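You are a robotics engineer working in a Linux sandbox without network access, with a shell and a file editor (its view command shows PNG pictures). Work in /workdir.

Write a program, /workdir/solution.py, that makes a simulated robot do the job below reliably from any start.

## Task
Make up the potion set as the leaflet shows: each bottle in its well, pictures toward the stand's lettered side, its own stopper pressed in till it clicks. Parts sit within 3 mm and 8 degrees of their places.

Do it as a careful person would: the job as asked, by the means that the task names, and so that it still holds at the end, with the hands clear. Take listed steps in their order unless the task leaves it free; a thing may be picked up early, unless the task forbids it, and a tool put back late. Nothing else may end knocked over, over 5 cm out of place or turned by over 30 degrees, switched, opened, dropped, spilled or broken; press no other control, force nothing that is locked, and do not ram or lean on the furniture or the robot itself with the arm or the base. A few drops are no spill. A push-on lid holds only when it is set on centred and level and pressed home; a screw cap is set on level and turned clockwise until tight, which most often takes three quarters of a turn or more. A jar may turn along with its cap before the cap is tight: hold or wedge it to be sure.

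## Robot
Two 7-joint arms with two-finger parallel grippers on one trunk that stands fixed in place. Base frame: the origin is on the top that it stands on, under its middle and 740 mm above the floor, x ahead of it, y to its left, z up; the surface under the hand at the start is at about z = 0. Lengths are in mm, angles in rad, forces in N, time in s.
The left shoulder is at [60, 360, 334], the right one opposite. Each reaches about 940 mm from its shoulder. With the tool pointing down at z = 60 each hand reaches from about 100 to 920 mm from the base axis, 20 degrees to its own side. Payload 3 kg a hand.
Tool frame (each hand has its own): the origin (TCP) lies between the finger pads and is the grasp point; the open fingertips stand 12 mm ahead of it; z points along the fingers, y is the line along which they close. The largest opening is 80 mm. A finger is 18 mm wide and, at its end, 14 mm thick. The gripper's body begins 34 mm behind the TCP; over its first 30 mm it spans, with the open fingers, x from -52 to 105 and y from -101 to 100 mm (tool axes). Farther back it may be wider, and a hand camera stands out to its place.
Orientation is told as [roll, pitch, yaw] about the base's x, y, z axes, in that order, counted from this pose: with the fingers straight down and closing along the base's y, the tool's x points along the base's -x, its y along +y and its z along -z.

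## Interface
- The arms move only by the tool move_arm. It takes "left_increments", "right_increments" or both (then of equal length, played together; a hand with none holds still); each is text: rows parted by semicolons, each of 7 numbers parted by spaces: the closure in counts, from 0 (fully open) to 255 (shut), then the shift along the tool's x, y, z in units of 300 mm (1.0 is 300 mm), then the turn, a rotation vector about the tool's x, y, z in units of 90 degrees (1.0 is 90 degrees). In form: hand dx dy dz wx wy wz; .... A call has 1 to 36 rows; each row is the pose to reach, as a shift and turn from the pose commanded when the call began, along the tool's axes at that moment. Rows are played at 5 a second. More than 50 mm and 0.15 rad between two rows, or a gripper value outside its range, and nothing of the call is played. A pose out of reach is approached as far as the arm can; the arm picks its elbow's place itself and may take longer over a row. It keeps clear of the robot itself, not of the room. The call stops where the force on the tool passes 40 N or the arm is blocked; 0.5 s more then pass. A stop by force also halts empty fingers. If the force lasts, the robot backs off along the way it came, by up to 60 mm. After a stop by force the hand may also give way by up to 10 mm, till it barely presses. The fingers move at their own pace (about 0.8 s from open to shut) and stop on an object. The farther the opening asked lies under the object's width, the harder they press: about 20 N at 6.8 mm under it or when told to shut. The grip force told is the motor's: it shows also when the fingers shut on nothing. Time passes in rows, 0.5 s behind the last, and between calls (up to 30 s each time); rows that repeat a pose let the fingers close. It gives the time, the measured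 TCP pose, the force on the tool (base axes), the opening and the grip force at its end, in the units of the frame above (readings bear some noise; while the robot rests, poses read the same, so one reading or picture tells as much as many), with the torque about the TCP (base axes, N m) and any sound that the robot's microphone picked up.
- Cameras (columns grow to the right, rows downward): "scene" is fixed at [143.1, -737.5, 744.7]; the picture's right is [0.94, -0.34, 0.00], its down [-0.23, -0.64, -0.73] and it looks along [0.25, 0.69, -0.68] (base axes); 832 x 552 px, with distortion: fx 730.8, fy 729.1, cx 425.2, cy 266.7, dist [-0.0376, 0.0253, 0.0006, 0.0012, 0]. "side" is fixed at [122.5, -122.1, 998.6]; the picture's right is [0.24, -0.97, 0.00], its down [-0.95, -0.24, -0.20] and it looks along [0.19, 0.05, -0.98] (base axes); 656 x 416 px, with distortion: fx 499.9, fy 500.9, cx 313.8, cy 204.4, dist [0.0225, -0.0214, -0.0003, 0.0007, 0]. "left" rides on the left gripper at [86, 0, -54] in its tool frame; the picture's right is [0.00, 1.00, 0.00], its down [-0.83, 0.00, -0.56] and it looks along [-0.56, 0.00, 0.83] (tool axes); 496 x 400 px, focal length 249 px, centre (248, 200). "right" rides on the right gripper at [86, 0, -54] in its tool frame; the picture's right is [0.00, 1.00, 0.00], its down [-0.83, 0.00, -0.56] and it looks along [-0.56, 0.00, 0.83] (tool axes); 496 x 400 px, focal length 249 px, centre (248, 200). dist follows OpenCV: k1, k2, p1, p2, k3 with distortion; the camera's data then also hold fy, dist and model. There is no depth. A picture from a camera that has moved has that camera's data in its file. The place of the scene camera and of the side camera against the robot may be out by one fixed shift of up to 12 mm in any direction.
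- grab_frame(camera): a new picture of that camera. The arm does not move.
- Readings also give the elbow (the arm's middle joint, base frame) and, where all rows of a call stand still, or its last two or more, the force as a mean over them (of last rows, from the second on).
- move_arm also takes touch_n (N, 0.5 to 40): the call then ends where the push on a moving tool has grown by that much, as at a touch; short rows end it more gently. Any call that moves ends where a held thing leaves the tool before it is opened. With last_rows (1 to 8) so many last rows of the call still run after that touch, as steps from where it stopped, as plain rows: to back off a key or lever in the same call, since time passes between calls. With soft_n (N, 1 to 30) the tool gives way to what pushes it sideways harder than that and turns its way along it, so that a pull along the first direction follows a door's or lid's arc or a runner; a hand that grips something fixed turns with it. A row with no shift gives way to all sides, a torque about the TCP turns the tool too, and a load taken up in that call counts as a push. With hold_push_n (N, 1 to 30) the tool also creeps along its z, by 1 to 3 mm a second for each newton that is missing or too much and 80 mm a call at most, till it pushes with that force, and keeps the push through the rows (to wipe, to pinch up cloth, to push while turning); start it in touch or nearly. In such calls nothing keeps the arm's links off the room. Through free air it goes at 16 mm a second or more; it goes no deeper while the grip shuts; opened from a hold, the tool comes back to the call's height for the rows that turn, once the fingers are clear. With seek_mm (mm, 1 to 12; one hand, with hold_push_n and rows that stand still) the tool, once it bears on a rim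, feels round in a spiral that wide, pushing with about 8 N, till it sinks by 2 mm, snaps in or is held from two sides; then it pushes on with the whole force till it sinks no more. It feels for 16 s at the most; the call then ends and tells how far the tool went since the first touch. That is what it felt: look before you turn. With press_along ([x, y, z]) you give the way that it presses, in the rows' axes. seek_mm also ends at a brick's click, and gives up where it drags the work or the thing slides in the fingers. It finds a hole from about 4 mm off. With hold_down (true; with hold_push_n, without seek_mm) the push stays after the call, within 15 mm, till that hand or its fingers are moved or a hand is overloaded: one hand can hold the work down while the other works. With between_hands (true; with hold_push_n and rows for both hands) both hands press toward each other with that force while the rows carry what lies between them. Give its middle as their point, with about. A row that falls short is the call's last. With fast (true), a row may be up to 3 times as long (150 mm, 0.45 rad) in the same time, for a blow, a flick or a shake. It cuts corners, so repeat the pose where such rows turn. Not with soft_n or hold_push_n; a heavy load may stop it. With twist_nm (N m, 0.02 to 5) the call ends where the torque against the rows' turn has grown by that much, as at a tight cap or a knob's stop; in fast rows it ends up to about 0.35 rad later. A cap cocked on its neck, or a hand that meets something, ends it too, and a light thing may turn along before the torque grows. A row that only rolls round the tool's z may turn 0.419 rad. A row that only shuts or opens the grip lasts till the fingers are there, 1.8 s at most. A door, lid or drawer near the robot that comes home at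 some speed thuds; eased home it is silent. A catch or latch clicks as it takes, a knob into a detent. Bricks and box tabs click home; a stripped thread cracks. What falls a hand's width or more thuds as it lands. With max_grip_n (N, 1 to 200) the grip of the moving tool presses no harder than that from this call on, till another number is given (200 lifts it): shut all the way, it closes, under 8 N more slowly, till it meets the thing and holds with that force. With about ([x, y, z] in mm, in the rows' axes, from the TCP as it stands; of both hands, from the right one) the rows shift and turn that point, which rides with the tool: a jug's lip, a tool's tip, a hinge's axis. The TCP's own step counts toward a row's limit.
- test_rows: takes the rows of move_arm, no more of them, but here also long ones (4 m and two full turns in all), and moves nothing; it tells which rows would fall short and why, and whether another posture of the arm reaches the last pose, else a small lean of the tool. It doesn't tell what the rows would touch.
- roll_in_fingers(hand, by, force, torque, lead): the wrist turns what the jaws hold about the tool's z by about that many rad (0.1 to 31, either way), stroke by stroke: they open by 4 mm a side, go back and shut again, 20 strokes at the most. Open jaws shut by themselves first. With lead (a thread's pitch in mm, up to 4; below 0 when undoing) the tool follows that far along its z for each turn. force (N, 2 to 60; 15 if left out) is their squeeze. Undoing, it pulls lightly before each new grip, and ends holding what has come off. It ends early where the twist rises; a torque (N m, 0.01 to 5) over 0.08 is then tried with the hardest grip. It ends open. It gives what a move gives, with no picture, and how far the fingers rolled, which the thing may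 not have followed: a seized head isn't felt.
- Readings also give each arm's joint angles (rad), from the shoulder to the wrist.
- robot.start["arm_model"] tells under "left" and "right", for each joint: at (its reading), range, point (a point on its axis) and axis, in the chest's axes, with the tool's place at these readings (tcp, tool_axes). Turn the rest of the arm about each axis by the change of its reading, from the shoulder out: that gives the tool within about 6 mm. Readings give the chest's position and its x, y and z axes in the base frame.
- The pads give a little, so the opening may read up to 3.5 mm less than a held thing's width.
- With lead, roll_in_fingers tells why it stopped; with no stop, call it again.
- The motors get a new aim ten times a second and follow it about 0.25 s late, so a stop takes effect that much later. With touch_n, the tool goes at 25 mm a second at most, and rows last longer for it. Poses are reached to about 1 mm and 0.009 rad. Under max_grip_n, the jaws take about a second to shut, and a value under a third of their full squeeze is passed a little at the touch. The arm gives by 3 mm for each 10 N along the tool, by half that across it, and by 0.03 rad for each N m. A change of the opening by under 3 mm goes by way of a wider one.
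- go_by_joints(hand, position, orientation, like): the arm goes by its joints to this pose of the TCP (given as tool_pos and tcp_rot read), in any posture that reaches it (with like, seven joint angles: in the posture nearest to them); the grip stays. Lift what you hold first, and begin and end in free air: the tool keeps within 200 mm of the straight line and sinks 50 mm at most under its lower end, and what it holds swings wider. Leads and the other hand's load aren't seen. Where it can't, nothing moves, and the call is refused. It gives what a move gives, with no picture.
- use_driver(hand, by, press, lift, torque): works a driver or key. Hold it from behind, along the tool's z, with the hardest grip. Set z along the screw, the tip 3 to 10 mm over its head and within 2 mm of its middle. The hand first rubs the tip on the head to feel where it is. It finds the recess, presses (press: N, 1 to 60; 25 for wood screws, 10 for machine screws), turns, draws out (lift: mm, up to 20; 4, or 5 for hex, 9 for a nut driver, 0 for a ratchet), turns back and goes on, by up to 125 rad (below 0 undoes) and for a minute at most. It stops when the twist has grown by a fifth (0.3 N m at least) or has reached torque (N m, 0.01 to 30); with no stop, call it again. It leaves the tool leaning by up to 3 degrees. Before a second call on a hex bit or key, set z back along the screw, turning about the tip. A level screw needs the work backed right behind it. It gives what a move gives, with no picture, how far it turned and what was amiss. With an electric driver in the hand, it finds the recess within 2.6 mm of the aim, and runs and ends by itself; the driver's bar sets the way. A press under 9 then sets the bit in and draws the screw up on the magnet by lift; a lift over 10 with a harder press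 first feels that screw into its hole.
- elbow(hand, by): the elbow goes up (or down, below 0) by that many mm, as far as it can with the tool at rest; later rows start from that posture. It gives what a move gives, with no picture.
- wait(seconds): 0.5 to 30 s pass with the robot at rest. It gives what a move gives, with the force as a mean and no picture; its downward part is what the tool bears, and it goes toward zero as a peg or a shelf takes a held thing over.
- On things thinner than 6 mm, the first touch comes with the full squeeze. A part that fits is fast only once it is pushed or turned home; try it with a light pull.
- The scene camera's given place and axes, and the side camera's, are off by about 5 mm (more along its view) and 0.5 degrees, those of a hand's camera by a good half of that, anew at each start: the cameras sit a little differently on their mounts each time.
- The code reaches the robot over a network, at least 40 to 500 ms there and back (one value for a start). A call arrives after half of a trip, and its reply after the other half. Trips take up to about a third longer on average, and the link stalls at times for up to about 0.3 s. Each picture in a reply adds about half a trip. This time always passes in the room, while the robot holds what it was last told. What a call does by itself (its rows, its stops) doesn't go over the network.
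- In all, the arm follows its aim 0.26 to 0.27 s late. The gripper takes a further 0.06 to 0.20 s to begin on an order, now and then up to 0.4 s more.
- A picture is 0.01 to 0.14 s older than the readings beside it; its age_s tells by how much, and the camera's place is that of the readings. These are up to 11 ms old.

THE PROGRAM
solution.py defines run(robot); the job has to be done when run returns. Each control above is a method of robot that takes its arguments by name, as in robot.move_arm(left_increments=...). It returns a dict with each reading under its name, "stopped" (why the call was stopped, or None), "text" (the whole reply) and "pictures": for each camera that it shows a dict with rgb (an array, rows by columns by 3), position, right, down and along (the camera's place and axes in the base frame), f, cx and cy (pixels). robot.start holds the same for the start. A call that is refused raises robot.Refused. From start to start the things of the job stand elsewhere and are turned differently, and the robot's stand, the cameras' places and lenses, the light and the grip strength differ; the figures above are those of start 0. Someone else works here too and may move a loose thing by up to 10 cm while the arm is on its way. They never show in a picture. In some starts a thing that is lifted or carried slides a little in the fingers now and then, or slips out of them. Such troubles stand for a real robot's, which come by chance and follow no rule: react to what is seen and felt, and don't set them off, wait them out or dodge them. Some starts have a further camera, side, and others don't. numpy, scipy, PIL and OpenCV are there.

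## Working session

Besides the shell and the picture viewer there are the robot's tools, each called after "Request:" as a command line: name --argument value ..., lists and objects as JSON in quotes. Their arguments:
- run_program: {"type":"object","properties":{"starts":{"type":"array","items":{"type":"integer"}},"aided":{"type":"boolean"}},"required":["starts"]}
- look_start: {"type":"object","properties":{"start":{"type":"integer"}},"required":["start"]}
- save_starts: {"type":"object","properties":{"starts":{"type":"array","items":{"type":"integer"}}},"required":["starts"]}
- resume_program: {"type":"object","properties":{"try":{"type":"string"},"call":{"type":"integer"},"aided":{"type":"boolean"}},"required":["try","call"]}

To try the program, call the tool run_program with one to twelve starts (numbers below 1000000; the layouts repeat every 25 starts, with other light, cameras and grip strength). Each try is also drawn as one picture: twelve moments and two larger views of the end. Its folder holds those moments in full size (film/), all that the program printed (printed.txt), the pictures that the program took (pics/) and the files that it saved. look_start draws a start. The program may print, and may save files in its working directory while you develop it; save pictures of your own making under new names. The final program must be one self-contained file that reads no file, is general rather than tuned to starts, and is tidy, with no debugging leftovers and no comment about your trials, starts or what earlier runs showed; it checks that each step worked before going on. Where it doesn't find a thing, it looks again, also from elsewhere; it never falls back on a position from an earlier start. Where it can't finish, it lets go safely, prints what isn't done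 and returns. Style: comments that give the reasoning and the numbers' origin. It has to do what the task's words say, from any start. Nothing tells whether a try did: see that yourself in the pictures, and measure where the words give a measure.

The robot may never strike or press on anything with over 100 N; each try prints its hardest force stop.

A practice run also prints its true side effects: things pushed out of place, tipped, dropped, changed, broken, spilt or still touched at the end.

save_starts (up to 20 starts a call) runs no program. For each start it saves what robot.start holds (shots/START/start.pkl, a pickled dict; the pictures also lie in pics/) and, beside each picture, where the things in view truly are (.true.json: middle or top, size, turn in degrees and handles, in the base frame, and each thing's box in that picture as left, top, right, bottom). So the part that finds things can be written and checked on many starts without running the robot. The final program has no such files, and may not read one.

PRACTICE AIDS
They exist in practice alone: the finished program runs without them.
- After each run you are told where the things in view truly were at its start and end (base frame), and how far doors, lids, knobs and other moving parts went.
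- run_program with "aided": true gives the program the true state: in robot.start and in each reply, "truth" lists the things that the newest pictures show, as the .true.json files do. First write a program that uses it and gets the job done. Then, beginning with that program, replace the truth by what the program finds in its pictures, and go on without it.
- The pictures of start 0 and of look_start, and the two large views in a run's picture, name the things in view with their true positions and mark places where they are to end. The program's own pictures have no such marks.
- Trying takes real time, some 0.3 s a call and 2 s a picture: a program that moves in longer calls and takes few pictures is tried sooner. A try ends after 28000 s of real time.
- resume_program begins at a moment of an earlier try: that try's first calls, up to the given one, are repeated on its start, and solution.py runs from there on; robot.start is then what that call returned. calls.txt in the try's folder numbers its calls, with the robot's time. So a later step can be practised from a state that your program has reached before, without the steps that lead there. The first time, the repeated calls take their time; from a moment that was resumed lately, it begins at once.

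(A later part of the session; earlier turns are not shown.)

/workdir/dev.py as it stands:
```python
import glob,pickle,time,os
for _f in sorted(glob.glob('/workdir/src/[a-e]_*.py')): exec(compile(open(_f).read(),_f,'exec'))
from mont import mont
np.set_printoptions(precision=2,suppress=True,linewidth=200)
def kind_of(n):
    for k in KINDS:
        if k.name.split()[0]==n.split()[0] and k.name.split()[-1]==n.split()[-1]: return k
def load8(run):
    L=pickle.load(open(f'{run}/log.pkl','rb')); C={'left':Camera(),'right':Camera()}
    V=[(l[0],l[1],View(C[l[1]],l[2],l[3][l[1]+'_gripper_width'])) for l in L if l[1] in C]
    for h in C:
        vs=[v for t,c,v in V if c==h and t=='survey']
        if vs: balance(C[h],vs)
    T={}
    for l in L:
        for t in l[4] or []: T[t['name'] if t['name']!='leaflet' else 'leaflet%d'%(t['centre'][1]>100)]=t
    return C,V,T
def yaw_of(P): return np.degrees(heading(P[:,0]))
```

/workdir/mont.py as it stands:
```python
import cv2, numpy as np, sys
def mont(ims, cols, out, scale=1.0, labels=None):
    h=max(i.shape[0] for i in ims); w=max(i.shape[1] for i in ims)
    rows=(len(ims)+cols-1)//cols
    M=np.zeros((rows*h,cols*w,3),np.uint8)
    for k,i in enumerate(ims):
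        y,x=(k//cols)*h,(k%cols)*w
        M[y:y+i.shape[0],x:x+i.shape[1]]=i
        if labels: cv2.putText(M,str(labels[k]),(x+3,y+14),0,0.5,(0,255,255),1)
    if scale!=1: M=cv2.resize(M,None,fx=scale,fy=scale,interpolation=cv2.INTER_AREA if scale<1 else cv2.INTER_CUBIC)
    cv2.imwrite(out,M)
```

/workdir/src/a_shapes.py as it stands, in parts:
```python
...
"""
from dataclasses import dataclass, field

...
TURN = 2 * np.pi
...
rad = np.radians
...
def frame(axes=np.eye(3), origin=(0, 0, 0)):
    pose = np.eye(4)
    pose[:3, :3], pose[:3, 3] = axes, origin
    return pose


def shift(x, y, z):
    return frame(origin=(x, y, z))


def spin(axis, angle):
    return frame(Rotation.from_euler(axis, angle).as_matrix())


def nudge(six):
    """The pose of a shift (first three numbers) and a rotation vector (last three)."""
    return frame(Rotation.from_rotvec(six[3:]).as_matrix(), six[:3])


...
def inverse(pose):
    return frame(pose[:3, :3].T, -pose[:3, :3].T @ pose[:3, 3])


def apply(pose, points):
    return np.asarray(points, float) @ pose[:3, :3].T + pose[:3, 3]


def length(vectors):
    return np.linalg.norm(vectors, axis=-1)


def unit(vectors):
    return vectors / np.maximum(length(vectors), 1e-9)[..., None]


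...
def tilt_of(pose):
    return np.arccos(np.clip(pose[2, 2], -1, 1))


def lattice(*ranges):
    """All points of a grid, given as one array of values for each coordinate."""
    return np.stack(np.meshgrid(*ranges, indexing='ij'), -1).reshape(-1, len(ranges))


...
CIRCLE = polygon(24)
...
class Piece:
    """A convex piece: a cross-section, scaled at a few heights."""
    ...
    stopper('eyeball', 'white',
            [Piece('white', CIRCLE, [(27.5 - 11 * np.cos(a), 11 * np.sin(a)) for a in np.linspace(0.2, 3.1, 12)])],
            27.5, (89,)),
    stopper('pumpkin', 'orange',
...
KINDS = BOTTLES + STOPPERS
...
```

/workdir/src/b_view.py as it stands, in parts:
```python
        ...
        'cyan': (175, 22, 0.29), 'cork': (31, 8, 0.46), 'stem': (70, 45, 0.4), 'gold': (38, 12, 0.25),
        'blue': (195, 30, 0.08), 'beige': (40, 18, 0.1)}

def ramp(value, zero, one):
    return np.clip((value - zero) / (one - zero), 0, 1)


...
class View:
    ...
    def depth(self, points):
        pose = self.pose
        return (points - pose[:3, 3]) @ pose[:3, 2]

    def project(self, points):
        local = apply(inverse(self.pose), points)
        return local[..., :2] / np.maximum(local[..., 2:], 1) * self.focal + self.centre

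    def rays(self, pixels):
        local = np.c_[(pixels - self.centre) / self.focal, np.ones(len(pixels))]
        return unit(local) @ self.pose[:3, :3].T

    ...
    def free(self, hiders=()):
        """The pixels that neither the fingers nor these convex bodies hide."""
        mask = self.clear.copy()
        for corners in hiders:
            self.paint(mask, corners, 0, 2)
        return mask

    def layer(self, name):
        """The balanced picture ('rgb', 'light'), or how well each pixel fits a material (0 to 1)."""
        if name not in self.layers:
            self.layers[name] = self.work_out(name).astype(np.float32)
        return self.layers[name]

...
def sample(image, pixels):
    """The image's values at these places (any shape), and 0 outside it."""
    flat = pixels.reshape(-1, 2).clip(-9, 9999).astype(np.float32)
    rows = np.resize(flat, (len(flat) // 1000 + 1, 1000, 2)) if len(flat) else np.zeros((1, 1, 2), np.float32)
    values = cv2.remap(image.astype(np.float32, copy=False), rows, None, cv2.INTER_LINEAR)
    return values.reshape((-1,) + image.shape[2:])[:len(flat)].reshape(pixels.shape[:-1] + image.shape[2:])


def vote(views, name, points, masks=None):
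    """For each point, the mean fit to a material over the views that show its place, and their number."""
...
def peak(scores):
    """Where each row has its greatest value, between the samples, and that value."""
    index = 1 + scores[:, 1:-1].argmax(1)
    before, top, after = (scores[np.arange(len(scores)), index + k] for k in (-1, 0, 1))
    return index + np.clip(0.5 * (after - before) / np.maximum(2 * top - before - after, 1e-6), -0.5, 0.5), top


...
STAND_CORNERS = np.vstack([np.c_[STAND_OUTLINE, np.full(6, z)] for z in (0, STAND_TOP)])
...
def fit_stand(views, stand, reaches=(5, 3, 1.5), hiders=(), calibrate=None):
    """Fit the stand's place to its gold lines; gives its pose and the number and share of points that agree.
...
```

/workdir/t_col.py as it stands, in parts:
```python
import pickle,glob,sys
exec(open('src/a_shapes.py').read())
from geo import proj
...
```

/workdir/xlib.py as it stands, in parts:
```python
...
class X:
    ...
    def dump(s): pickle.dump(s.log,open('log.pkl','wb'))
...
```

```bash
cd /workdir && python - <<'E'
s=open('src/a_shapes.py').read()
s=s.replace('''            [Piece('white', CIRCLE, [(27.5 - 11 * np.cos(a), 11 * np.sin(a)) for a in np.linspace(0.2, 3.1, 12)])],
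            27.5, (89,)),''','''            [Piece('white', CIRCLE, [(27.5 - 11 * np.cos(a), 11 * np.sin(a)) for a in np.linspace(0.3, 2.6, 10)]),
             Piece('green', CIRCLE, [(37, 5.7), (38.2, 3.5), (39, 1)])], 27.5, (89,)),''')
open('src/a_shapes.py','w').write(s)
E
cat > src/c_parts.py <<'E'


# ----------------------------------------------------------------- the parts

def layered(view, kind, pose):
    """The part's pieces from front to back, each with the corners of its outline."""
    eye = apply(inverse(pose), view.pose[:3, 3])[2]
    for piece in sorted(kind.pieces, key=lambda p: max(p.profile[0][0] - eye, eye - p.profile[-1][0])):
        pixels = view.project(apply(pose, piece.corners))
        hull = cv2.convexHull(pixels.astype(np.float32), returnPoints=False)[:, 0]
        yield piece, piece.corners[hull], pixels[hull]


def outline(view, kind, pose):
    """Points of the part on the edges that this view shows, their outward direction and their colour."""
    shapes = []
    for piece, corners, pixels in layered(view, kind, pose):
        sides = np.roll(pixels, -1, 0) - pixels
        shapes.append((piece, corners, pixels, length(sides), unit(np.c_[sides[:, 1], -sides[:, 0]])))
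    points, normals, colours = [], [], []
    for i, (piece, corners, pixels, sides, outward) in enumerate(shapes):
        ends = np.r_[0, np.cumsum(sides)]
        marks = np.arange(1, ends[-1], max(2, ends[-1] / 150))
        side = np.searchsorted(ends, marks) - 1
        share = ((marks - ends[side]) / sides[side])[:, None]
        on_edge = corners[side] * (1 - share) + np.roll(corners, -1, 0)[side] * share
        places = view.project(apply(pose, on_edge))
        keep = np.ones(len(marks), bool)
        for j, (other, _, others, _, out) in enumerate(shapes):
            if j < i or (j > i and other.colour == piece.colour):
                keep &= ((places[:, None] - others) * out).sum(2).max(1) > 1.5
        points.append(on_edge[keep])
        normals.append(outward[side[keep]])
        colours += [piece.colour] * keep.sum()
    return np.vstack(points), np.vstack(normals), np.array(colours)


def find_edges(view, mask, kind, pose, reach):
    """Look for the part's edges within reach (mm) of its outline.

    An edge is a step in the picture where the piece's own colour ends.  Gives
    points of the part, the edges' places and directions, and a weight from 0 to 1.
    """
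    points, normals, colours = outline(view, kind, pose)
    pixels = view.project(apply(pose, points))
    span = max(2.0, reach * view.focal / max(view.depth(apply(pose, points)).mean(), 30))
    shown = np.all([sample(mask, pixels + k * normals) > 0.9 for k in (-2, 0, 2)], 0)
    points, normals, colours, pixels = points[shown], normals[shown], colours[shown], pixels[shown]
    steps = np.arange(-np.ceil(span) - 3, np.ceil(span) + 3.1, 0.5)
    places = pixels[:, None] + steps[:, None] * normals[:, None]
    rgb = sample(view.layer('rgb'), places)
    own = np.zeros(places.shape[:2])
    for colour in set(colours):
        own[colours == colour] = sample(view.layer(colour), places[colours == colour])
    inside = np.max([own[:, k:k - 12] for k in (0, 2, 4)], 0)
    outside = (own[:, 10:-2] + own[:, 12:]) / 2
    step = length(rgb[:, 8:-4] - rgb[:, 4:-8]) / (length(rgb[:, 6:-6]) + 0.3) ** 0.5
    prior = np.exp(-0.3 * (steps[6:-6] / span) ** 2) * sample(mask, places[:, 6:-6])
    # White has no hue to tell it from the table, so there the step itself counts for more.
    agreement = np.clip(inside - 0.7 * outside, 0, 1) + np.where(colours == 'white', 0.5, 0.1)[:, None]
    at, _ = peak(step * agreement * prior)
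    rows, near = np.arange(len(at)), np.round(at).astype(int)
    # The colour only chooses the step; its place is where the picture changes fastest.
    at, height = peak(step * (np.abs(np.arange(step.shape[1]) - near[:, None]) <= 3))
    weight = ramp(height, 0.02, 0.12) * np.clip(agreement[rows, near], 0, 1)
    return points, pixels + (steps[6] + at / 2)[:, None] * normals, normals, weight


def fit_part(views, kind, prior, slack, about=None, reaches=(5, 2.5, 1, 1), hiders=(), held=False):
    """Fit a part's pose to its edges; gives the pose and the share of its outline that agrees.

    slack tells how far the pose may stray from the prior along and round the
    axes of `about` (the part's own, if none).  A held part is given in the tool frame.
    """
    about = prior if about is None else about
    slack = np.array(slack, float)
    masks = [view.free(in_front(view, hiders, (view.tool @ prior if held else prior)[:3, 3])) for view in views]
    x, support = np.zeros(6), 0.0

    def posed(x, view=None):
        pose = about @ nudge(x * slack) @ inverse(about) @ prior
        return view.tool @ pose if held and view else pose

    for reach in reaches:
        edges = [(view, *find_edges(view, mask, kind, posed(x, view), reach)) for view, mask in zip(views, masks)
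                 if view.depth(posed(x, view)[:3, 3]) > 45]
        weight = np.concatenate([np.zeros(0)] + [edge[4] for edge in edges])
        if weight.sum() < 6:
            return posed(x), 0.0

        def misses(x, edges=edges):
            return np.concatenate([((view.project(apply(posed(x, view), points)) - found) * normals).sum(1)
                                   for view, points, found, normals, _ in edges])

        gaps = misses(x)
        slopes = np.array([(misses(x + 0.01 * e) - gaps) / 0.01 for e in np.eye(6)]).T
        change = np.zeros(6)
        for tolerance in np.geomspace(max(reach, 1), max(reach / 4, 0.5), 6):
            # Neighbouring edge points err alike, so each counts as if it were good to 1.5 pixels only.
            w = weight / (1 + ((gaps + slopes @ change) / tolerance) ** 2) ** 1.5 / 1.5 ** 2
            change = -np.linalg.solve(slopes.T * w @ slopes + np.eye(6), slopes.T * w @ gaps + x)
        x = x + change
        support = np.mean(np.minimum(2 * weight, 1) * (np.abs(gaps + slopes @ change) < 1))
    return posed(x), support


def in_front(view, bodies, point):
    """Those convex bodies that lie nearer to the camera than the point."""
    eye = view.pose[:3, 3]
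    return [body for body in bodies if length(body.mean(0)[:2] - eye[:2]) < length(point[:2] - eye[:2]) + 5]


def bodies_of(kind, pose):
    return [apply(pose, piece.corners) for piece in kind.pieces]


def likeness(views, masks, kind, pose):
    """How well the part, put there, explains the colours: they should fill its outline and end at it."""
    total = weight = 0.0
    for view, mask in zip(views, masks):
        corners = apply(pose, kind.corners)
        if view.depth(corners).min() < 30:
            continue
        pixels = view.project(corners)
        low = np.maximum(pixels.min(0).astype(int) - 6, 0)
        high = np.minimum(pixels.max(0).astype(int) + 8, mask.shape[::-1])
        if np.any(high - low < 8):
            continue
        window = np.s_[low[1]:high[1], low[0]:high[0]]
        drawn = np.zeros(mask[window].shape, np.uint8)
        pieces = list(layered(view, kind, pose))[::-1]
        for number, (_, _, hull) in enumerate(pieces, 1):
            cv2.fillConvexPoly(drawn, np.round((hull - low) * 8).astype(np.int32), number, shift=3)
        shown = mask[window] > 0
        inside = (drawn > 0) & shown
        border = (cv2.dilate(drawn, np.ones((11, 11), np.uint8)) > 0) & (drawn == 0) & shown
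        if inside.sum() > 20 and border.any():
            filled = sum(view.layer(piece.colour)[window][(drawn == number) & shown].sum()
                         for number, (piece, _, _) in enumerate(pieces, 1)) / inside.sum()
            share = inside.sum() / np.count_nonzero(drawn)
            total += share * (filled - view.layer(kind.colour)[window][border].mean())
            weight += share
    return total / (weight + 0.2)


def resting(kind, tilt, yaw, roll, place):
    """The pose of the part at rest on the table, with its coloured middle over this place."""
    pose = spin('z', yaw) @ spin('y', tilt) @ spin('z', roll)
    middle = apply(pose, [0, 0, kind.mark])
    return shift(place[0] - middle[0], place[1] - middle[1], -apply(pose, kind.corners)[:, 2].min()) @ pose


def refit(views, kind, pose, hiders=(), reaches=(5, 2.5, 1, 1)):
    """Fit a part that rests somewhere: an upright one can only slide and turn, a fallen one may be propped up."""
    if tilt_of(pose) < 1e-3:
        turns = kind.flats or kind.colour == 'cyan'
        return fit_part(views, kind, pose, (8, 8, 1e-3, 1e-6, 1e-6, 0.3 if turns else 1e-6), None, reaches, hiders)
    about = frame(pose[:3, :3], apply(pose, [0, 0, kind.mark]))
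    return fit_part(views, kind, pose, (3, 3, 5, 0.1, 0.1, 0.1 if kind.flats else 1e-6), about, reaches, hiders)


def search_part(views, kind, known=(), near=None, within=None):
    """Look for one part, standing or lying.  Gives its pose and likeness, or None and 0.

    known are the convex bodies of parts already found, whose pixels are spoken
    for; within tells for an array of places whether the part can be there.
    """
    masks = [view.free(known) for view in views]
    xs, ys = np.arange(-60, 640, 4.0), np.arange(-580, 440, 4.0)
    if near is not None:
        xs, ys = xs[np.abs(xs - near[0]) < 130], ys[np.abs(ys - near[1]) < 130]
    places = lattice(xs, ys)
    guesses = []
    for fallen in (False, True):
        # The white eyeball is told by its iris or, on its side, by its cork.
        colour, heights = kind.colour, [12] if fallen else [10, 30, 50, 65] if kind.is_bottle else [kind.mark]
        if colour == 'white':
            colour, heights = ('cork', [10]) if fallen else ('green', [38])
        votes = [vote(views, colour, np.c_[places, np.full(len(places), z)], masks) for z in heights]
        plan = np.mean([share * seen / (seen + 0.3) for share, seen in votes], 0)
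        plan = (plan if within is None else plan * within(places)).reshape(len(xs), len(ys))
        plan = ndimage.gaussian_filter(plan, 1.0) - ndimage.gaussian_filter(plan, 7.0)
        tops = np.flatnonzero((plan == ndimage.maximum_filter(plan, 7)) & (plan > 0.08))
        for place in places[tops[np.argsort(-plan.flat[tops])[:5]]]:
            if not fallen:
                poses = [resting(kind, 0, yaw, 0, place) for yaw in (rad([0, 45, 90, 135]) if kind.flats else [0])]
            else:
                ahead = 15 if kind.colour == 'white' else 0
                poses = [resting(kind, tilt, yaw, -kind.flats[0] if kind.flats else 0,
                                 place + ahead * np.array([np.cos(yaw), np.sin(yaw)]))
                         for tilt in kind.rests for yaw in np.arange(12) * TURN / 12]
            scored = sorted(((likeness(views, masks, kind, pose), pose) for pose in poses), key=lambda g: -g[0])
            guesses += scored[:3 if fallen else 2]
    best, best_score = None, 0.0
    for _, pose in sorted(guesses, key=lambda g: -g[0])[:6]:
        pose, support = refit(views, kind, pose, known, (9, 6, 3, 2))
        score = likeness(views, masks, kind, pose) * (0.6 + 0.4 * support)
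        if score > best_score:
            best, best_score = pose, score
    return best, best_score
E
cat >> dev.py <<'E'
def calibrated8(run):
    f=f'v/cal_{os.path.basename(run)}.pkl'
    C,V,T=load8(run)
    if not os.path.exists(f):
        t=T['potion stand']; S=shift(*t['centre'][:2],0)@spin('z',rad(t['yaw']))
        for h in C:
            vs=[v for g,c,v in V if c==h and np.linalg.norm(v.pose[:3,3]-S[:3,3])<450]
            if vs: S=fit_stand(vs,S,(7,4,2,1.5),calibrate=C[h])[0]
        pickle.dump((S,{h:C[h].mount for h in C}),open(f,'wb'))
    S,M=pickle.load(open(f,'rb'))
    for h in C: C[h].mount=M[h]; C[h].calibrated=True
    return C,V,T,S
def draw(view,kind,pose,size=220,reach=1,half=None,edges=True):
    c=view.project(apply(pose,[[0,0,kind.height/2]]))[0]; half=half or kind.height*.62*view.focal/view.depth(apply(pose,[0,0,kind.height/2])); k=size/2/half
    M=np.array([[-k,0,size/2+k*c[0]],[0,-k,size/2+k*c[1]]])
    im=cv2.warpAffine(view.raw[:,:,::-1].copy(),M,(size,size),flags=cv2.INTER_CUBIC)
    P,N,_=outline(view,kind,pose)
    for p in view.project(apply(pose,P))@M[:,:2].T+M[:,2]: cv2.circle(im,tuple(np.round(p*8).astype(int)),8,(255,255,0),-1,shift=3)
    if edges:
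        P,F,N,W=find_edges(view,view.clear,kind,pose,reach)
        for p,w in zip(F@M[:,:2].T+M[:,2],W):
            if w>.3: cv2.circle(im,tuple(np.round(p*8).astype(int)),8,(255,0,255),-1,shift=3)
    return im
E
cat > t3.py <<'E'
exec(open('dev.py').read())
for run in sorted(glob.glob('runs/008*')):
    C,V,T,S=calibrated8(run); vs=[v for g,c,v in V if g=='survey']; known=[]; print(run)
    for k in KINDS:
        t0=time.time(); P,sc=search_part(vs,k,known); t=[t for n,t in T.items() if kind_of(n) is k][0]
        if P is None: print('   ',k.name,'NONE'); continue
        t1=time.time()-t0
        P2,sc2=search_part(vs,k,known+bodies_of(k,P))
        known+=bodies_of(k,P); c=apply(P,[0,0,k.height/2])
        print('   %-18s %.2f (next %.2f)'%(k.name,sc,sc2),c-t['centre'],'tilt',round(np.degrees(tilt_of(P))),t['tilt'],'yaw %.0f'%((yaw_of(P)-t['yaw']+(per:=360/len(k.flats))/2)%per-per/2) if k.flats else '','%.1fs'%t1)
E
python t3.py
```

```text
runs/008_start1
   six-sided bottle   0.63 (next 0.14) [-0.3  -0.38  0.  ] tilt 0 0 yaw 4 1.8s
   round bottle       0.64 (next 0.10) [-0.49 -1.33  0.  ] tilt 0 0  1.2s
   oval bottle        0.56 (next 0.22) [-0.2  -1.44  0.  ] tilt 0 0 yaw 5 1.5s
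   square bottle      0.53 (next 0.37) [ 0.13 -0.66  0.  ] tilt 0 0 yaw 2 1.3s
   crystal stopper    0.47 (next 0.04) [-0.76 -0.62 -0.5 ] tilt 0 0  1.0s
   toadstool stopper  0.58 (next 0.09) [-0.52 -0.24 -1.  ] tilt 0 0  1.2s
   eyeball stopper    0.26 (next 0.23) [ 0.01 -0.08 -0.5 ] tilt 0 0  1.6s
   pumpkin stopper    0.56 (next 0.23) [-0.6   0.35  0.  ] tilt 0 0  1.3s
runs/008_start13
   six-sided bottle   0.63 (next 0.19) [-0.1  -0.35 -0.  ] tilt 0 0 yaw -1 1.6s
   round bottle       0.65 (next 0.11) [ 0.03 -0.31  0.  ] tilt 0 0  1.0s
   oval bottle        0.64 (next 0.15) [-0.38 -0.52  0.  ] tilt 0 0 yaw -5 1.3s
   square bottle      0.59 (next 0.29) [ 0.44 -1.26 -0.  ] tilt 0 0 yaw 1 1.0s
   crystal stopper    0.52 (next 0.00) [-0.61 -0.9  -0.5 ] tilt 0 0  0.6s
   toadstool stopper  0.62 (next 0.15) [-1.15 -1.   -1.  ] tilt 0 0  1.1s
   eyeball stopper    0.50 (next 0.22) [-0.73 -1.17 -0.5 ] tilt 0 0  1.0s
   pumpkin stopper    0.75 (next 0.21) [-0.17 -1.15  0.  ] tilt 0 0  1.2s
runs/008_start15
   six-sided bottle   0.61 (next 0.22) [-0.21  0.1   0.  ] tilt 0 0 yaw 3 1.3s
   round bottle       0.65 (next 0.11) [-0.08  0.06 -0.  ] tilt 0 0  1.0s
   oval bottle        0.66 (next 0.22) [-0.29  0.42  0.  ] tilt 0 0 yaw 4 1.3s
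   square bottle      0.65 (next 0.21) [-0.54  0.46  0.  ] tilt 0 0 yaw -0 1.3s
   crystal stopper    0.48 (next 0.01) [-0.21  0.7  -0.5 ] tilt 0 0  1.0s
   toadstool stopper  0.70 (next 0.13) [-0.11 -0.24 -1.  ] tilt 0 0  1.6s
   eyeball stopper    0.46 (next 0.38) [-0.61 -0.05 -0.5 ] tilt 0 0  1.4s
   pumpkin stopper    0.73 (next 0.35) [-0.07  0.66  0.  ] tilt 0 0  1.7s
runs/008_start16
   six-sided bottle   0.51 (next 0.18) [-0.48  0.55 -0.  ] tilt 0 0 yaw 2 1.3s
   round bottle       0.61 (next 0.09) [-0.28 -0.61 -0.  ] tilt 0 0  1.4s
   oval bottle        0.54 (next 0.19) [-1.58 -0.23 -0.  ] tilt 0 0 yaw -10 1.3s
   square bottle      0.45 (next 0.28) [-0.28  0.15 -0.  ] tilt 0 0 yaw 2 1.7s
   crystal stopper    0.50 (next 0.03) [-0.14 -0.6  -0.5 ] tilt 0 0  1.1s
   toadstool stopper  0.56 (next 0.07) [ 0.37 -0.43 -1.  ] tilt 0 0  1.5s
   eyeball stopper    0.42 (next 0.24) [ 0.34 -0.33  1.26] tilt 93 89  1.1s
   pumpkin stopper    0.67 (next 0.21) [-0.08 -0.07 -0.  ] tilt 0 0  1.6s
runs/008_start18
   six-sided bottle   0.70 (next 0.14) [-1.59 -0.56  0.  ] tilt 0 0 yaw -0 1.1s
   round bottle       0.69 (next 0.10) [-0.34 -0.47  0.  ] tilt 0 0  1.1s
   oval bottle        0.67 (next 0.17) [-0.27 -0.26  0.  ] tilt 0 0 yaw -6 2.0s
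   square bottle      0.73 (next 0.30) [-0.84  0.47  0.  ] tilt 0 0 yaw -2 1.2s
   crystal stopper    0.52 (next 0.02) [-0.1   1.46  2.04] tilt 97 94  0.9s
   toadstool stopper  0.55 (next 0.10) [-0.39  0.29 -1.  ] tilt 0 0  1.1s
   eyeball stopper    0.42 (next 0.34) [-0.46  0.4  -0.5 ] tilt 0 0  1.2s
   pumpkin stopper    0.64 (next 0.19) [-0.37 -0.02  0.  ] tilt 0 0  1.2s
runs/008_start2
   six-sided bottle   0.56 (next 0.17) [ 0.21 -0.05 -0.  ] tilt 0 0 yaw -4 1.2s
   round bottle       0.67 (next 0.10) [ 0.23 -0.11  0.  ] tilt 0 0  1.1s
   oval bottle        0.65 (next 0.21) [ 0.06 -0.17 -0.  ] tilt 0 0 yaw -0 1.1s
   square bottle      0.65 (next 0.28) [ 0.29 -0.55  0.  ] tilt 0 0 yaw 0 1.1s
   crystal stopper    0.59 (next 0.00) [ 0.03  0.08 -0.54] tilt 95 94  0.7s
   toadstool stopper  0.61 (next 0.12) [-0.38 -0.03 -1.  ] tilt 0 0  1.6s
   eyeball stopper    0.57 (next 0.29) [-0.21  0.26 -0.5 ] tilt 0 0  1.4s
   pumpkin stopper    0.75 (next 0.21) [-0.51  0.02  0.  ] tilt 0 0  1.3s
runs/008_start21
   six-sided bottle   0.75 (next 0.18) [ 0.99 -0.37 -0.  ] tilt 0 0 yaw -2 1.5s
   round bottle       0.68 (next 0.11) [1.21 0.84 0.  ] tilt 0 0  1.6s
   oval bottle        0.64 (next 0.20) [1.77 0.13 0.  ] tilt 0 0 yaw 7 1.5s
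   square bottle      0.66 (next 0.45) [0.99 0.65 0.  ] tilt 0 0 yaw 0 1.5s
   crystal stopper    0.59 (next 0.03) [ 0.75  0.38 -1.28] tilt 95 94  0.9s
   toadstool stopper  0.66 (next 0.17) [ 0.84  0.19 -1.  ] tilt 0 0  1.1s
   eyeball stopper    0.65 (next 0.31) [ 1.57 -1.13 -0.5 ] tilt 0 0  1.0s
   pumpkin stopper    0.78 (next 0.19) [ 0.67  0.63 -0.  ] tilt 0 0  1.2s
runs/008_start7
   six-sided bottle   0.61 (next 0.20) [-0.96 -0.61  0.  ] tilt 0 0 yaw -3 1.1s
   round bottle       0.62 (next 0.07) [0.25 0.07 0.  ] tilt 0 0  1.1s
   oval bottle        0.66 (next 0.16) [-0.56  0.19 -0.  ] tilt 0 0 yaw -3 1.2s
   square bottle      0.58 (next 0.36) [-1.1   0.16  0.  ] tilt 0 0 yaw 1 1.2s
   crystal stopper    0.45 (next 0.04) [-1.11  0.18 -0.5 ] tilt 0 0  0.9s
   toadstool stopper  0.56 (next 0.09) [-0.37 -0.24 -1.  ] tilt 0 0  1.3s
   eyeball stopper    0.37 (next 0.31) [-0.98  0.22 -0.5 ] tilt 0 0  1.3s
   pumpkin stopper    0.67 (next 0.19) [-0.48  0.19  0.  ] tilt 0 0  1.3s
```

```bash
cd /workdir && cat > t4.py <<'E'
exec(open('dev.py').read())
ims=[];lab=[]
for run in ('runs/005_start0','runs/006_start0'):
    C,V,T,S=calibrated8(run); T=load8('runs/005_start0')[2]
    for h in C: C[h].grey=np.array([180,168,155.])
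    for k in KINDS:
        t=[t for n,t in T.items() if kind_of(n) is k][0]; P=shift(*t['centre'][:2],0)@spin('z',rad(t['yaw']))
        c=np.array(t['centre'])
        vs=[v for g,_,v in V if not g.startswith(('held','lying')) and 45<v.depth(c)<220 and sample(v.clear,v.project(c[None]))[0]>.5]
        vs.sort(key=lambda v:v.depth(c)); vs=vs[:3]
        if not vs: continue
        P2,sup=refit(vs,k,P); print(run,k.name,len(vs),P2[:2,3]-c[:2],round(yaw_of(P2)-t['yaw'],1),round(sup,2))
        for v in vs[:2]: ims.append(draw(v,k,P2,330)); lab.append('%.0f'%v.depth(c))
mont(ims,6,'v/a.png',1,lab)
E
python t4.py
```

```text
runs/005_start0 six-sided bottle 3 [0.22 0.1 ] -0.4 0.49
runs/005_start0 round bottle 3 [0.25 0.2 ] -0.0 0.36
runs/005_start0 oval bottle 3 [0.47 0.28] -0.9 0.84
runs/005_start0 square bottle 3 [0.13 0.12] 1.7 0.43
runs/005_start0 crystal stopper 3 [ 0.98 -1.3 ] -15.6 0.83
runs/005_start0 toadstool stopper 3 [-0.1   0.62] -0.0 0.47
runs/005_start0 eyeball stopper 3 [0.4 0.3] -0.0 0.65
runs/005_start0 pumpkin stopper 3 [0.81 0.22] 0.0 0.56
runs/006_start0 pumpkin stopper 1 [0.33 0.27] -0.0 0.87
```

View /workdir/v/a.png

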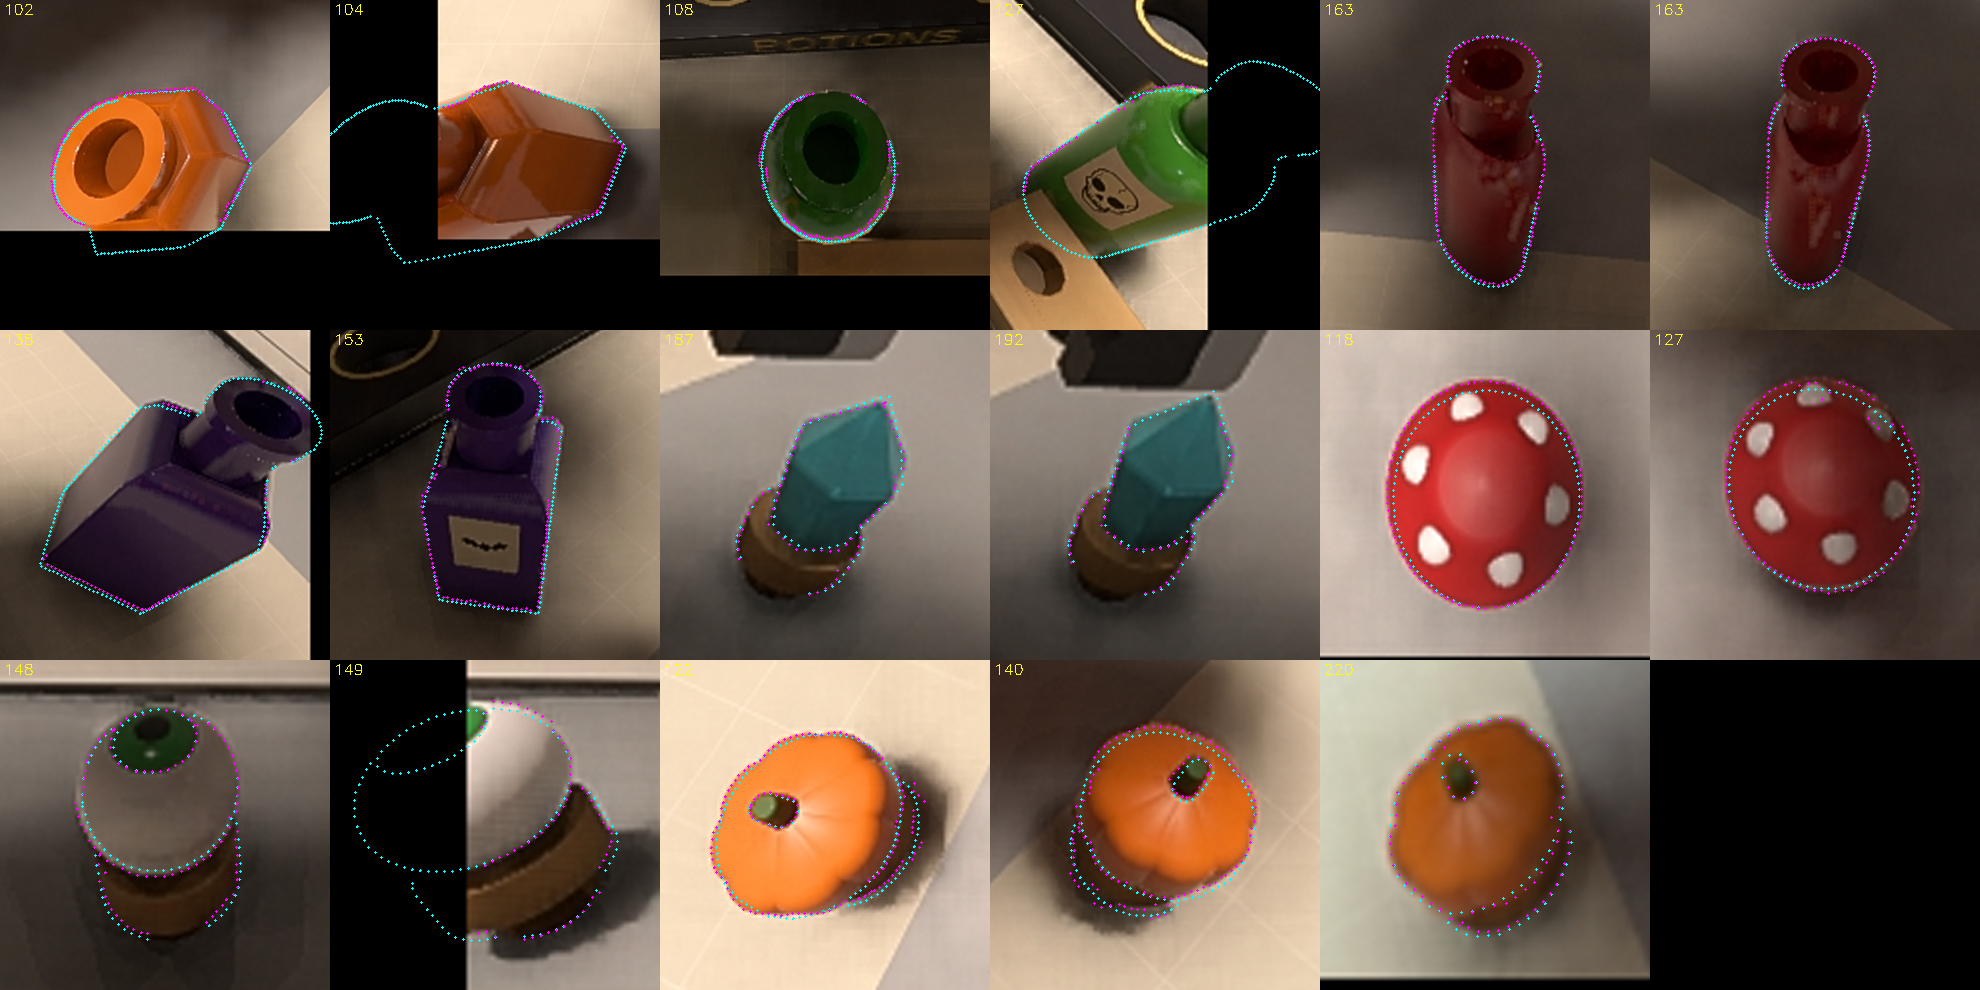

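```bash
cd /workdir && python - <<'E'
s=open('src/b_view.py').read()
s=s.replace("'blue': (195, 30, 0.08), 'beige': (40, 18, 0.1)}","'wood': (34, 7, 0.33), 'blue': (195, 35, 0.07), 'beige': (45, 15, 0.1)}")
open('src/b_view.py','w').write(s)
E
cat > src/d_room.py <<'E'


# ---------------------------------------------------- what else is on the table

LEAFLET_SLOPE = rad(63)  # a leaflet leans back on its own foot, and is 265 mm high


def find_leaflets(views):
    """The leaflets, from their print seen in two pictures.  Each is (x at y = 0, dx / dy, least y, greatest y)."""
    sift, matcher, points = cv2.SIFT_create(1500), cv2.BFMatcher(), [np.zeros((0, 3))]
    marks = [sift.detectAndCompute(cv2.cvtColor(view.raw, cv2.COLOR_RGB2GRAY), view.clear) for view in views]
    sights = [(view, *mark) for view, mark in zip(views, marks) if len(mark[0]) > 1]
    for (a, keys_a, codes_a), (b, keys_b, codes_b) in combinations(sights, 2):
        pairs = [m for m, n in matcher.knnMatch(codes_a, codes_b, k=2) if m.distance < 0.8 * n.distance]
        base = b.pose[:3, 3] - a.pose[:3, 3]
        if not pairs or length(base) < 80:
            continue
        ray_a = a.rays(np.array([keys_a[m.queryIdx].pt for m in pairs]))
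        ray_b = b.rays(np.array([keys_b[m.trainIdx].pt for m in pairs]))
        square = np.cross(ray_a, ray_b)
        reach = (np.cross(base, ray_b) * square).sum(1) / np.maximum(length(square) ** 2, 1e-6)
        meet = (np.abs(unit(square) @ base) < 6) & (length(square) > 0.15) & (reach > 0)
        points.append(a.pose[:3, 3] + ray_a[meet] * reach[meet, None])
    points = np.vstack(points)
    points = points[(points[:, 2] > 25) & (points[:, 2] < 280) & (points[:, 0] > 400) & (points[:, 0] < 850)]
    foot, y = points[:, 0] - points[:, 2] / np.tan(LEAFLET_SLOPE), points[:, 1]
    leaflets = []
    while len(y) >= 12 and len(leaflets) < 3:
        # A sheet is 420 mm wide: try one about each point, at each likely slant.
        on = max(((np.abs(foot - foot[i] - slant * (y - y[i])) < 6) & (np.abs(y - y[i]) < 220)
                  for i in range(0, len(y), 1 + len(y) // 150) for slant in np.arange(-0.3, 0.31, 0.03)), key=np.sum)
        if on.sum() < 12:
            break
        slant, x = np.polyfit(y[on], foot[on], 1) if np.ptp(y[on]) > 100 else (0, foot[on].min() - 10)
        low, high = np.percentile(y[on], [2, 98])
        spare = max(30, 420 - (high - low))
        leaflets.append((x, slant, low - spare, high + spare))
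        rest = (y < low - 30) | (y > high + 30)
        foot, y = foot[rest], y[rest]
    return leaflets


def leaflet_points(leaflets):
    sheets = [np.zeros((0, 3))]
    for x, slant, low, high in leaflets:
        y, z = lattice(np.arange(low, high + 1, 9), np.arange(0, 270, 9)).T
        sheets.append(np.c_[x + slant * y + z / np.tan(LEAFLET_SLOPE), y, z])
    return np.vstack(sheets)


def before_leaflets(leaflets, places):
    x, y = places[:, 0], places[:, 1]
    return np.all([x > -1e9] + [(y < low) | (y > high) | (x < x0 + slant * y + 5)
                                for x0, slant, low, high in leaflets], 0)


def find_clutter(views, known, leaflets):
    """Points on the things that are not the job's: the wooden rack, and the other kit on its blue mat."""
    masks = [view.free(known) for view in views]
    xs, ys = np.arange(60, 620, 5.0), np.arange(-560, 560, 5.0)
    places = lattice(xs, ys)
    open_table = before_leaflets(leaflets, places)

    def level(z):
        return np.c_[places, np.full(len(places), z)]

    def solid(cells, size):
        return ndimage.binary_opening((cells & open_table).reshape(len(xs), len(ys)), np.ones((size, size))).ravel()

    wood, seen = vote(views, 'wood', level(12), masks)
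    points = [level(12)[solid((wood > 0.6) & (seen > 1), 2)]]
    blue = solid(vote(views, 'blue', level(0), masks)[0] > 0.5, 5).reshape(len(xs), len(ys))
    mat = np.zeros(blue.shape, np.uint8)
    if blue.any():
        cv2.fillConvexPoly(mat, cv2.convexHull(cv2.findNonZero(np.uint8(blue))), 1)
    # Where any picture shows a mat behind a place, that place is empty, and so is all above it.
    column = mat.ravel() > 0
    for z in range(5, 125, 10):
        (blue, seen), (beige, _) = (vote(views, name, level(z), masks) for name in ('blue', 'beige'))
        column = solid(column & (seen > 0) & (blue * seen < 0.8) & ((beige < 0.6) | (z < 20)), 2)
        points.append(level(z + 3)[column])
    return np.vstack(points)
E
sed -i 's/^from dataclasses import dataclass, field/from dataclasses import dataclass, field\nfrom itertools import combinations/' src/a_shapes.py
cat > t5.py <<'E'
exec(open('dev.py').read())
ims=[]
for run in sorted(glob.glob('runs/008*')):
    C,V,T,S=calibrated8(run); vs=[v for g,c,v in V if g=='survey']; t0=time.time()
    Lf=find_leaflets(vs); t1=time.time()
    known=[apply(S,STAND_CORNERS)]
    for n,t in T.items():
        k=kind_of(n)
        if k and t['tilt']==0: known+=bodies_of(k,shift(*t['centre'][:2],0)@spin('z',rad(t['yaw'])))
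    P=find_clutter(vs,known,Lf); print(run,len(P),'%.1f %.1f'%(t1-t0,time.time()-t1),np.array(Lf).round(2).tolist())
    im=np.zeros((400,660,3),np.uint8); X=lambda p:(int((560-p[1])*.6),int((660-p[0])*.6))
    for p in P[np.argsort(P[:,2])]: cv2.circle(im,X(p),2,tuple(int(c) for c in cv2.applyColorMap(np.uint8([[p[2]*2]]),cv2.COLORMAP_JET)[0,0]),-1)
    for x,sl,lo,hi in Lf: cv2.line(im,X((x+sl*lo,lo)),X((x+sl*hi,hi)),(0,255,255))
    for n,t in T.items():
        R=spin('z',rad(t['yaw'])); q=[X(np.array(t['centre'])+apply(R,np.array([*k,0])*np.array(t['size'])/2)) for k in[(1,1),(1,-1),(-1,-1),(-1,1)]]
        cv2.polylines(im,[np.array(q)],True,(255,255,255))
    ims.append(im)
mont(ims,3,'v/a.png')
E
python t5.py
```

```text
Still running in the background as job /tmp/bash_jobs.1000/cd05be02e664 (pid 2044).
```

View /workdir/v/a.png

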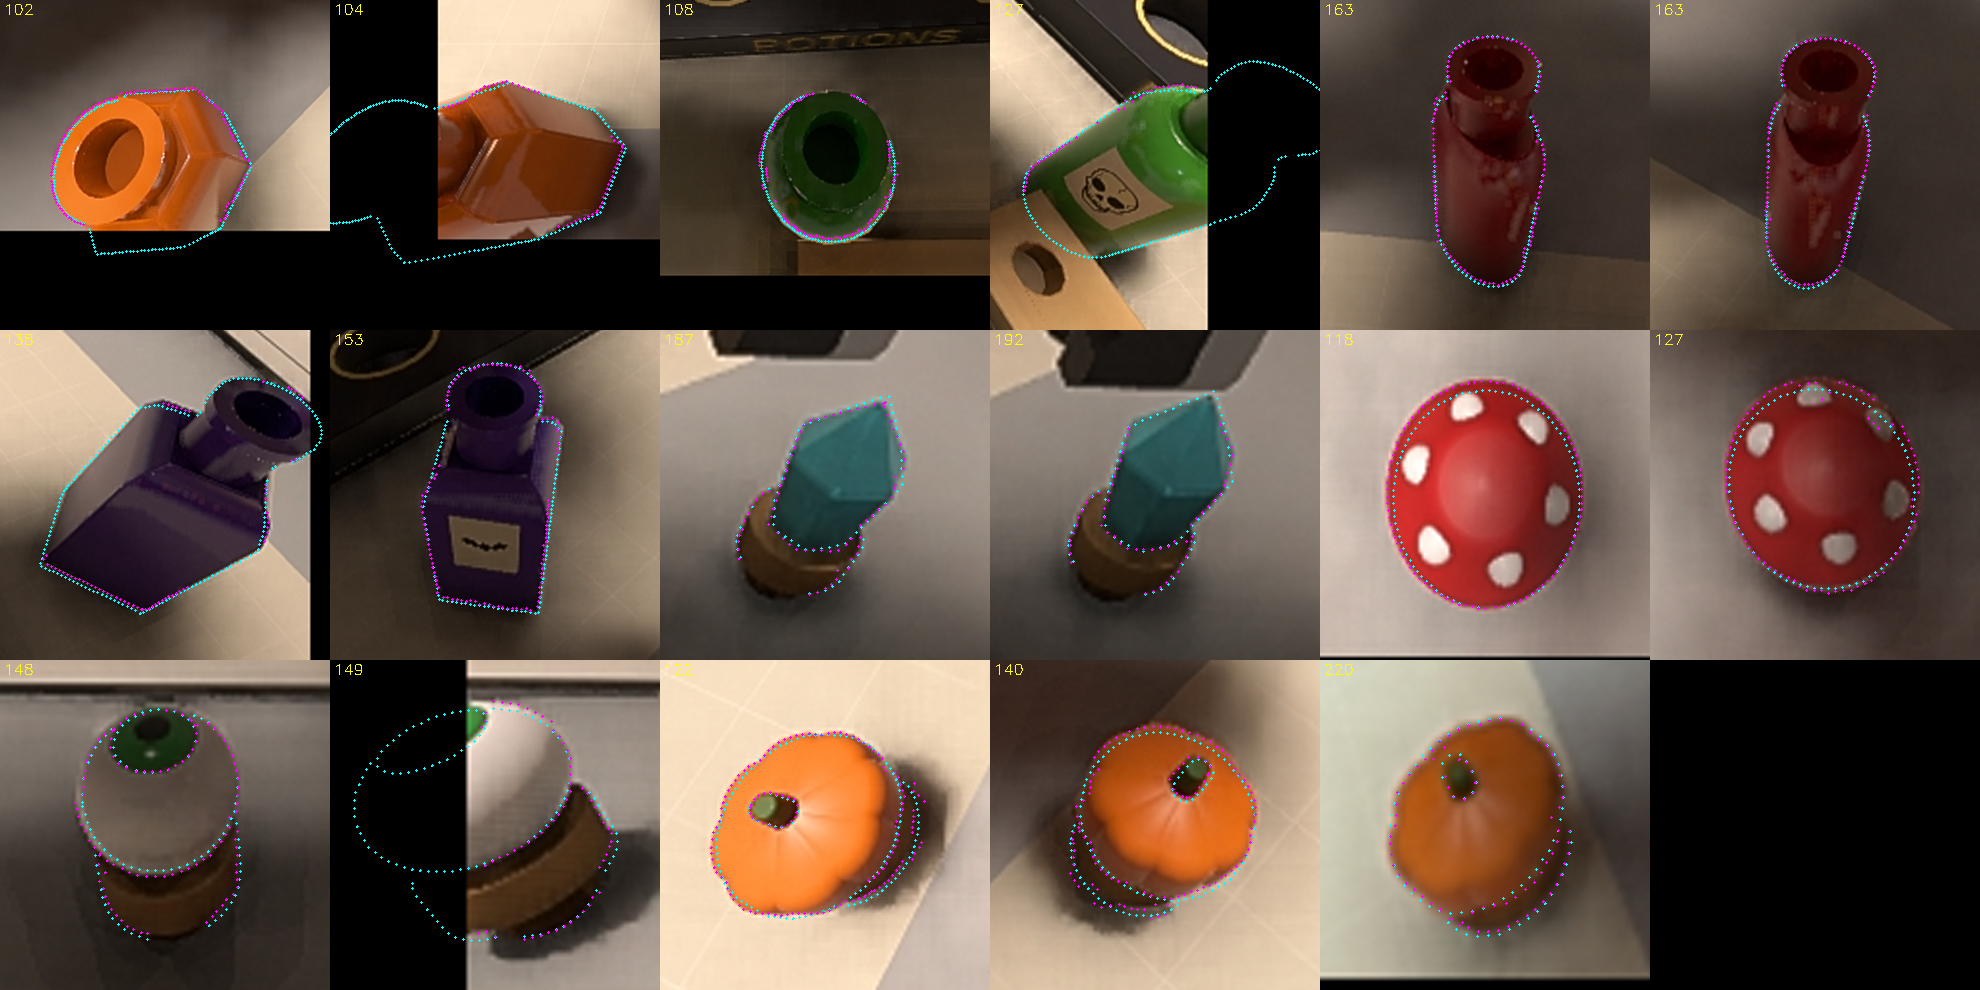

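```bash
cd /workdir; J=/tmp/bash_jobs.1000/cd05be02e664; cat $J/stdout $J/stderr; ps aux | grep t5 | head -3; kill -- -$(cat $J/pid); timeout 60 python -u -X faulthandler -c "
import faulthandler; faulthandler.dump_traceback_later(25,exit=True)
exec(open('t5.py').read())" 2>&1 | tail -20
```

```text
agent     2075  0.0  0.0   3452   348 ?        R    18:11   0:00 grep t5
runs/008_start1 39611 0.5 0.8 [[484.56, -0.16, -317.05, 150.78], [496.18, 0.01, -4.64, 680.56]]
Timeout (0:00:25)!
Thread 0x00007fd81bab3780 (most recent call first):
  File "<string>", line 12 in <module>
  File "<string>", line 3 in <module>
```

```bash
cd /workdir; sed -i 's/cv2.applyColorMap(np.uint8(\[\[p\[2\]\*2\]\]),cv2.COLORMAP_JET)\[0,0\]/JET[min(255,int(p[2]*2))]/; s/^ims=\[\]/ims=[]; JET=cv2.applyColorMap(np.arange(256,dtype=np.uint8)[None],cv2.COLORMAP_JET)[0]/' t5.py; timeout 200 python t5.py
```

```text
runs/008_start1 39611 0.5 0.8 [[484.56, -0.16, -317.05, 150.78], [496.18, 0.01, -4.64, 680.56]]
runs/008_start13 7021 0.4 0.7 [[544.44, 0.1, -301.72, 164.83], [548.57, 0.01, 1.58, 680.35]]
runs/008_start15 5983 0.4 0.7 [[580.32, 0.01, -532.28, -54.18], [559.57, -0.03, 8.87, 555.04]]
runs/008_start16 6642 0.5 0.7 [[516.34, -0.06, -311.52, 150.58], [500.66, 0.0, 2.41, 632.0]]
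runs/008_start18 7383 0.4 0.7 [[535.45, 0.0, -326.3, 147.94], [496.45, 0.02, 3.19, 634.66]]
runs/008_start2 7463 0.4 0.8 [[566.77, 0.0, -328.0, 146.73], [549.72, -0.0, 9.97, 635.6]]
runs/008_start21 7080 0.4 0.7 [[540.09, -0.01, -329.76, 154.41], [554.11, -0.0, 8.45, 611.57]]
runs/008_start7 21720 0.5 0.7 [[452.5, -0.13, -379.03, 77.4], [508.37, -0.02, 24.42, 683.34]]
```

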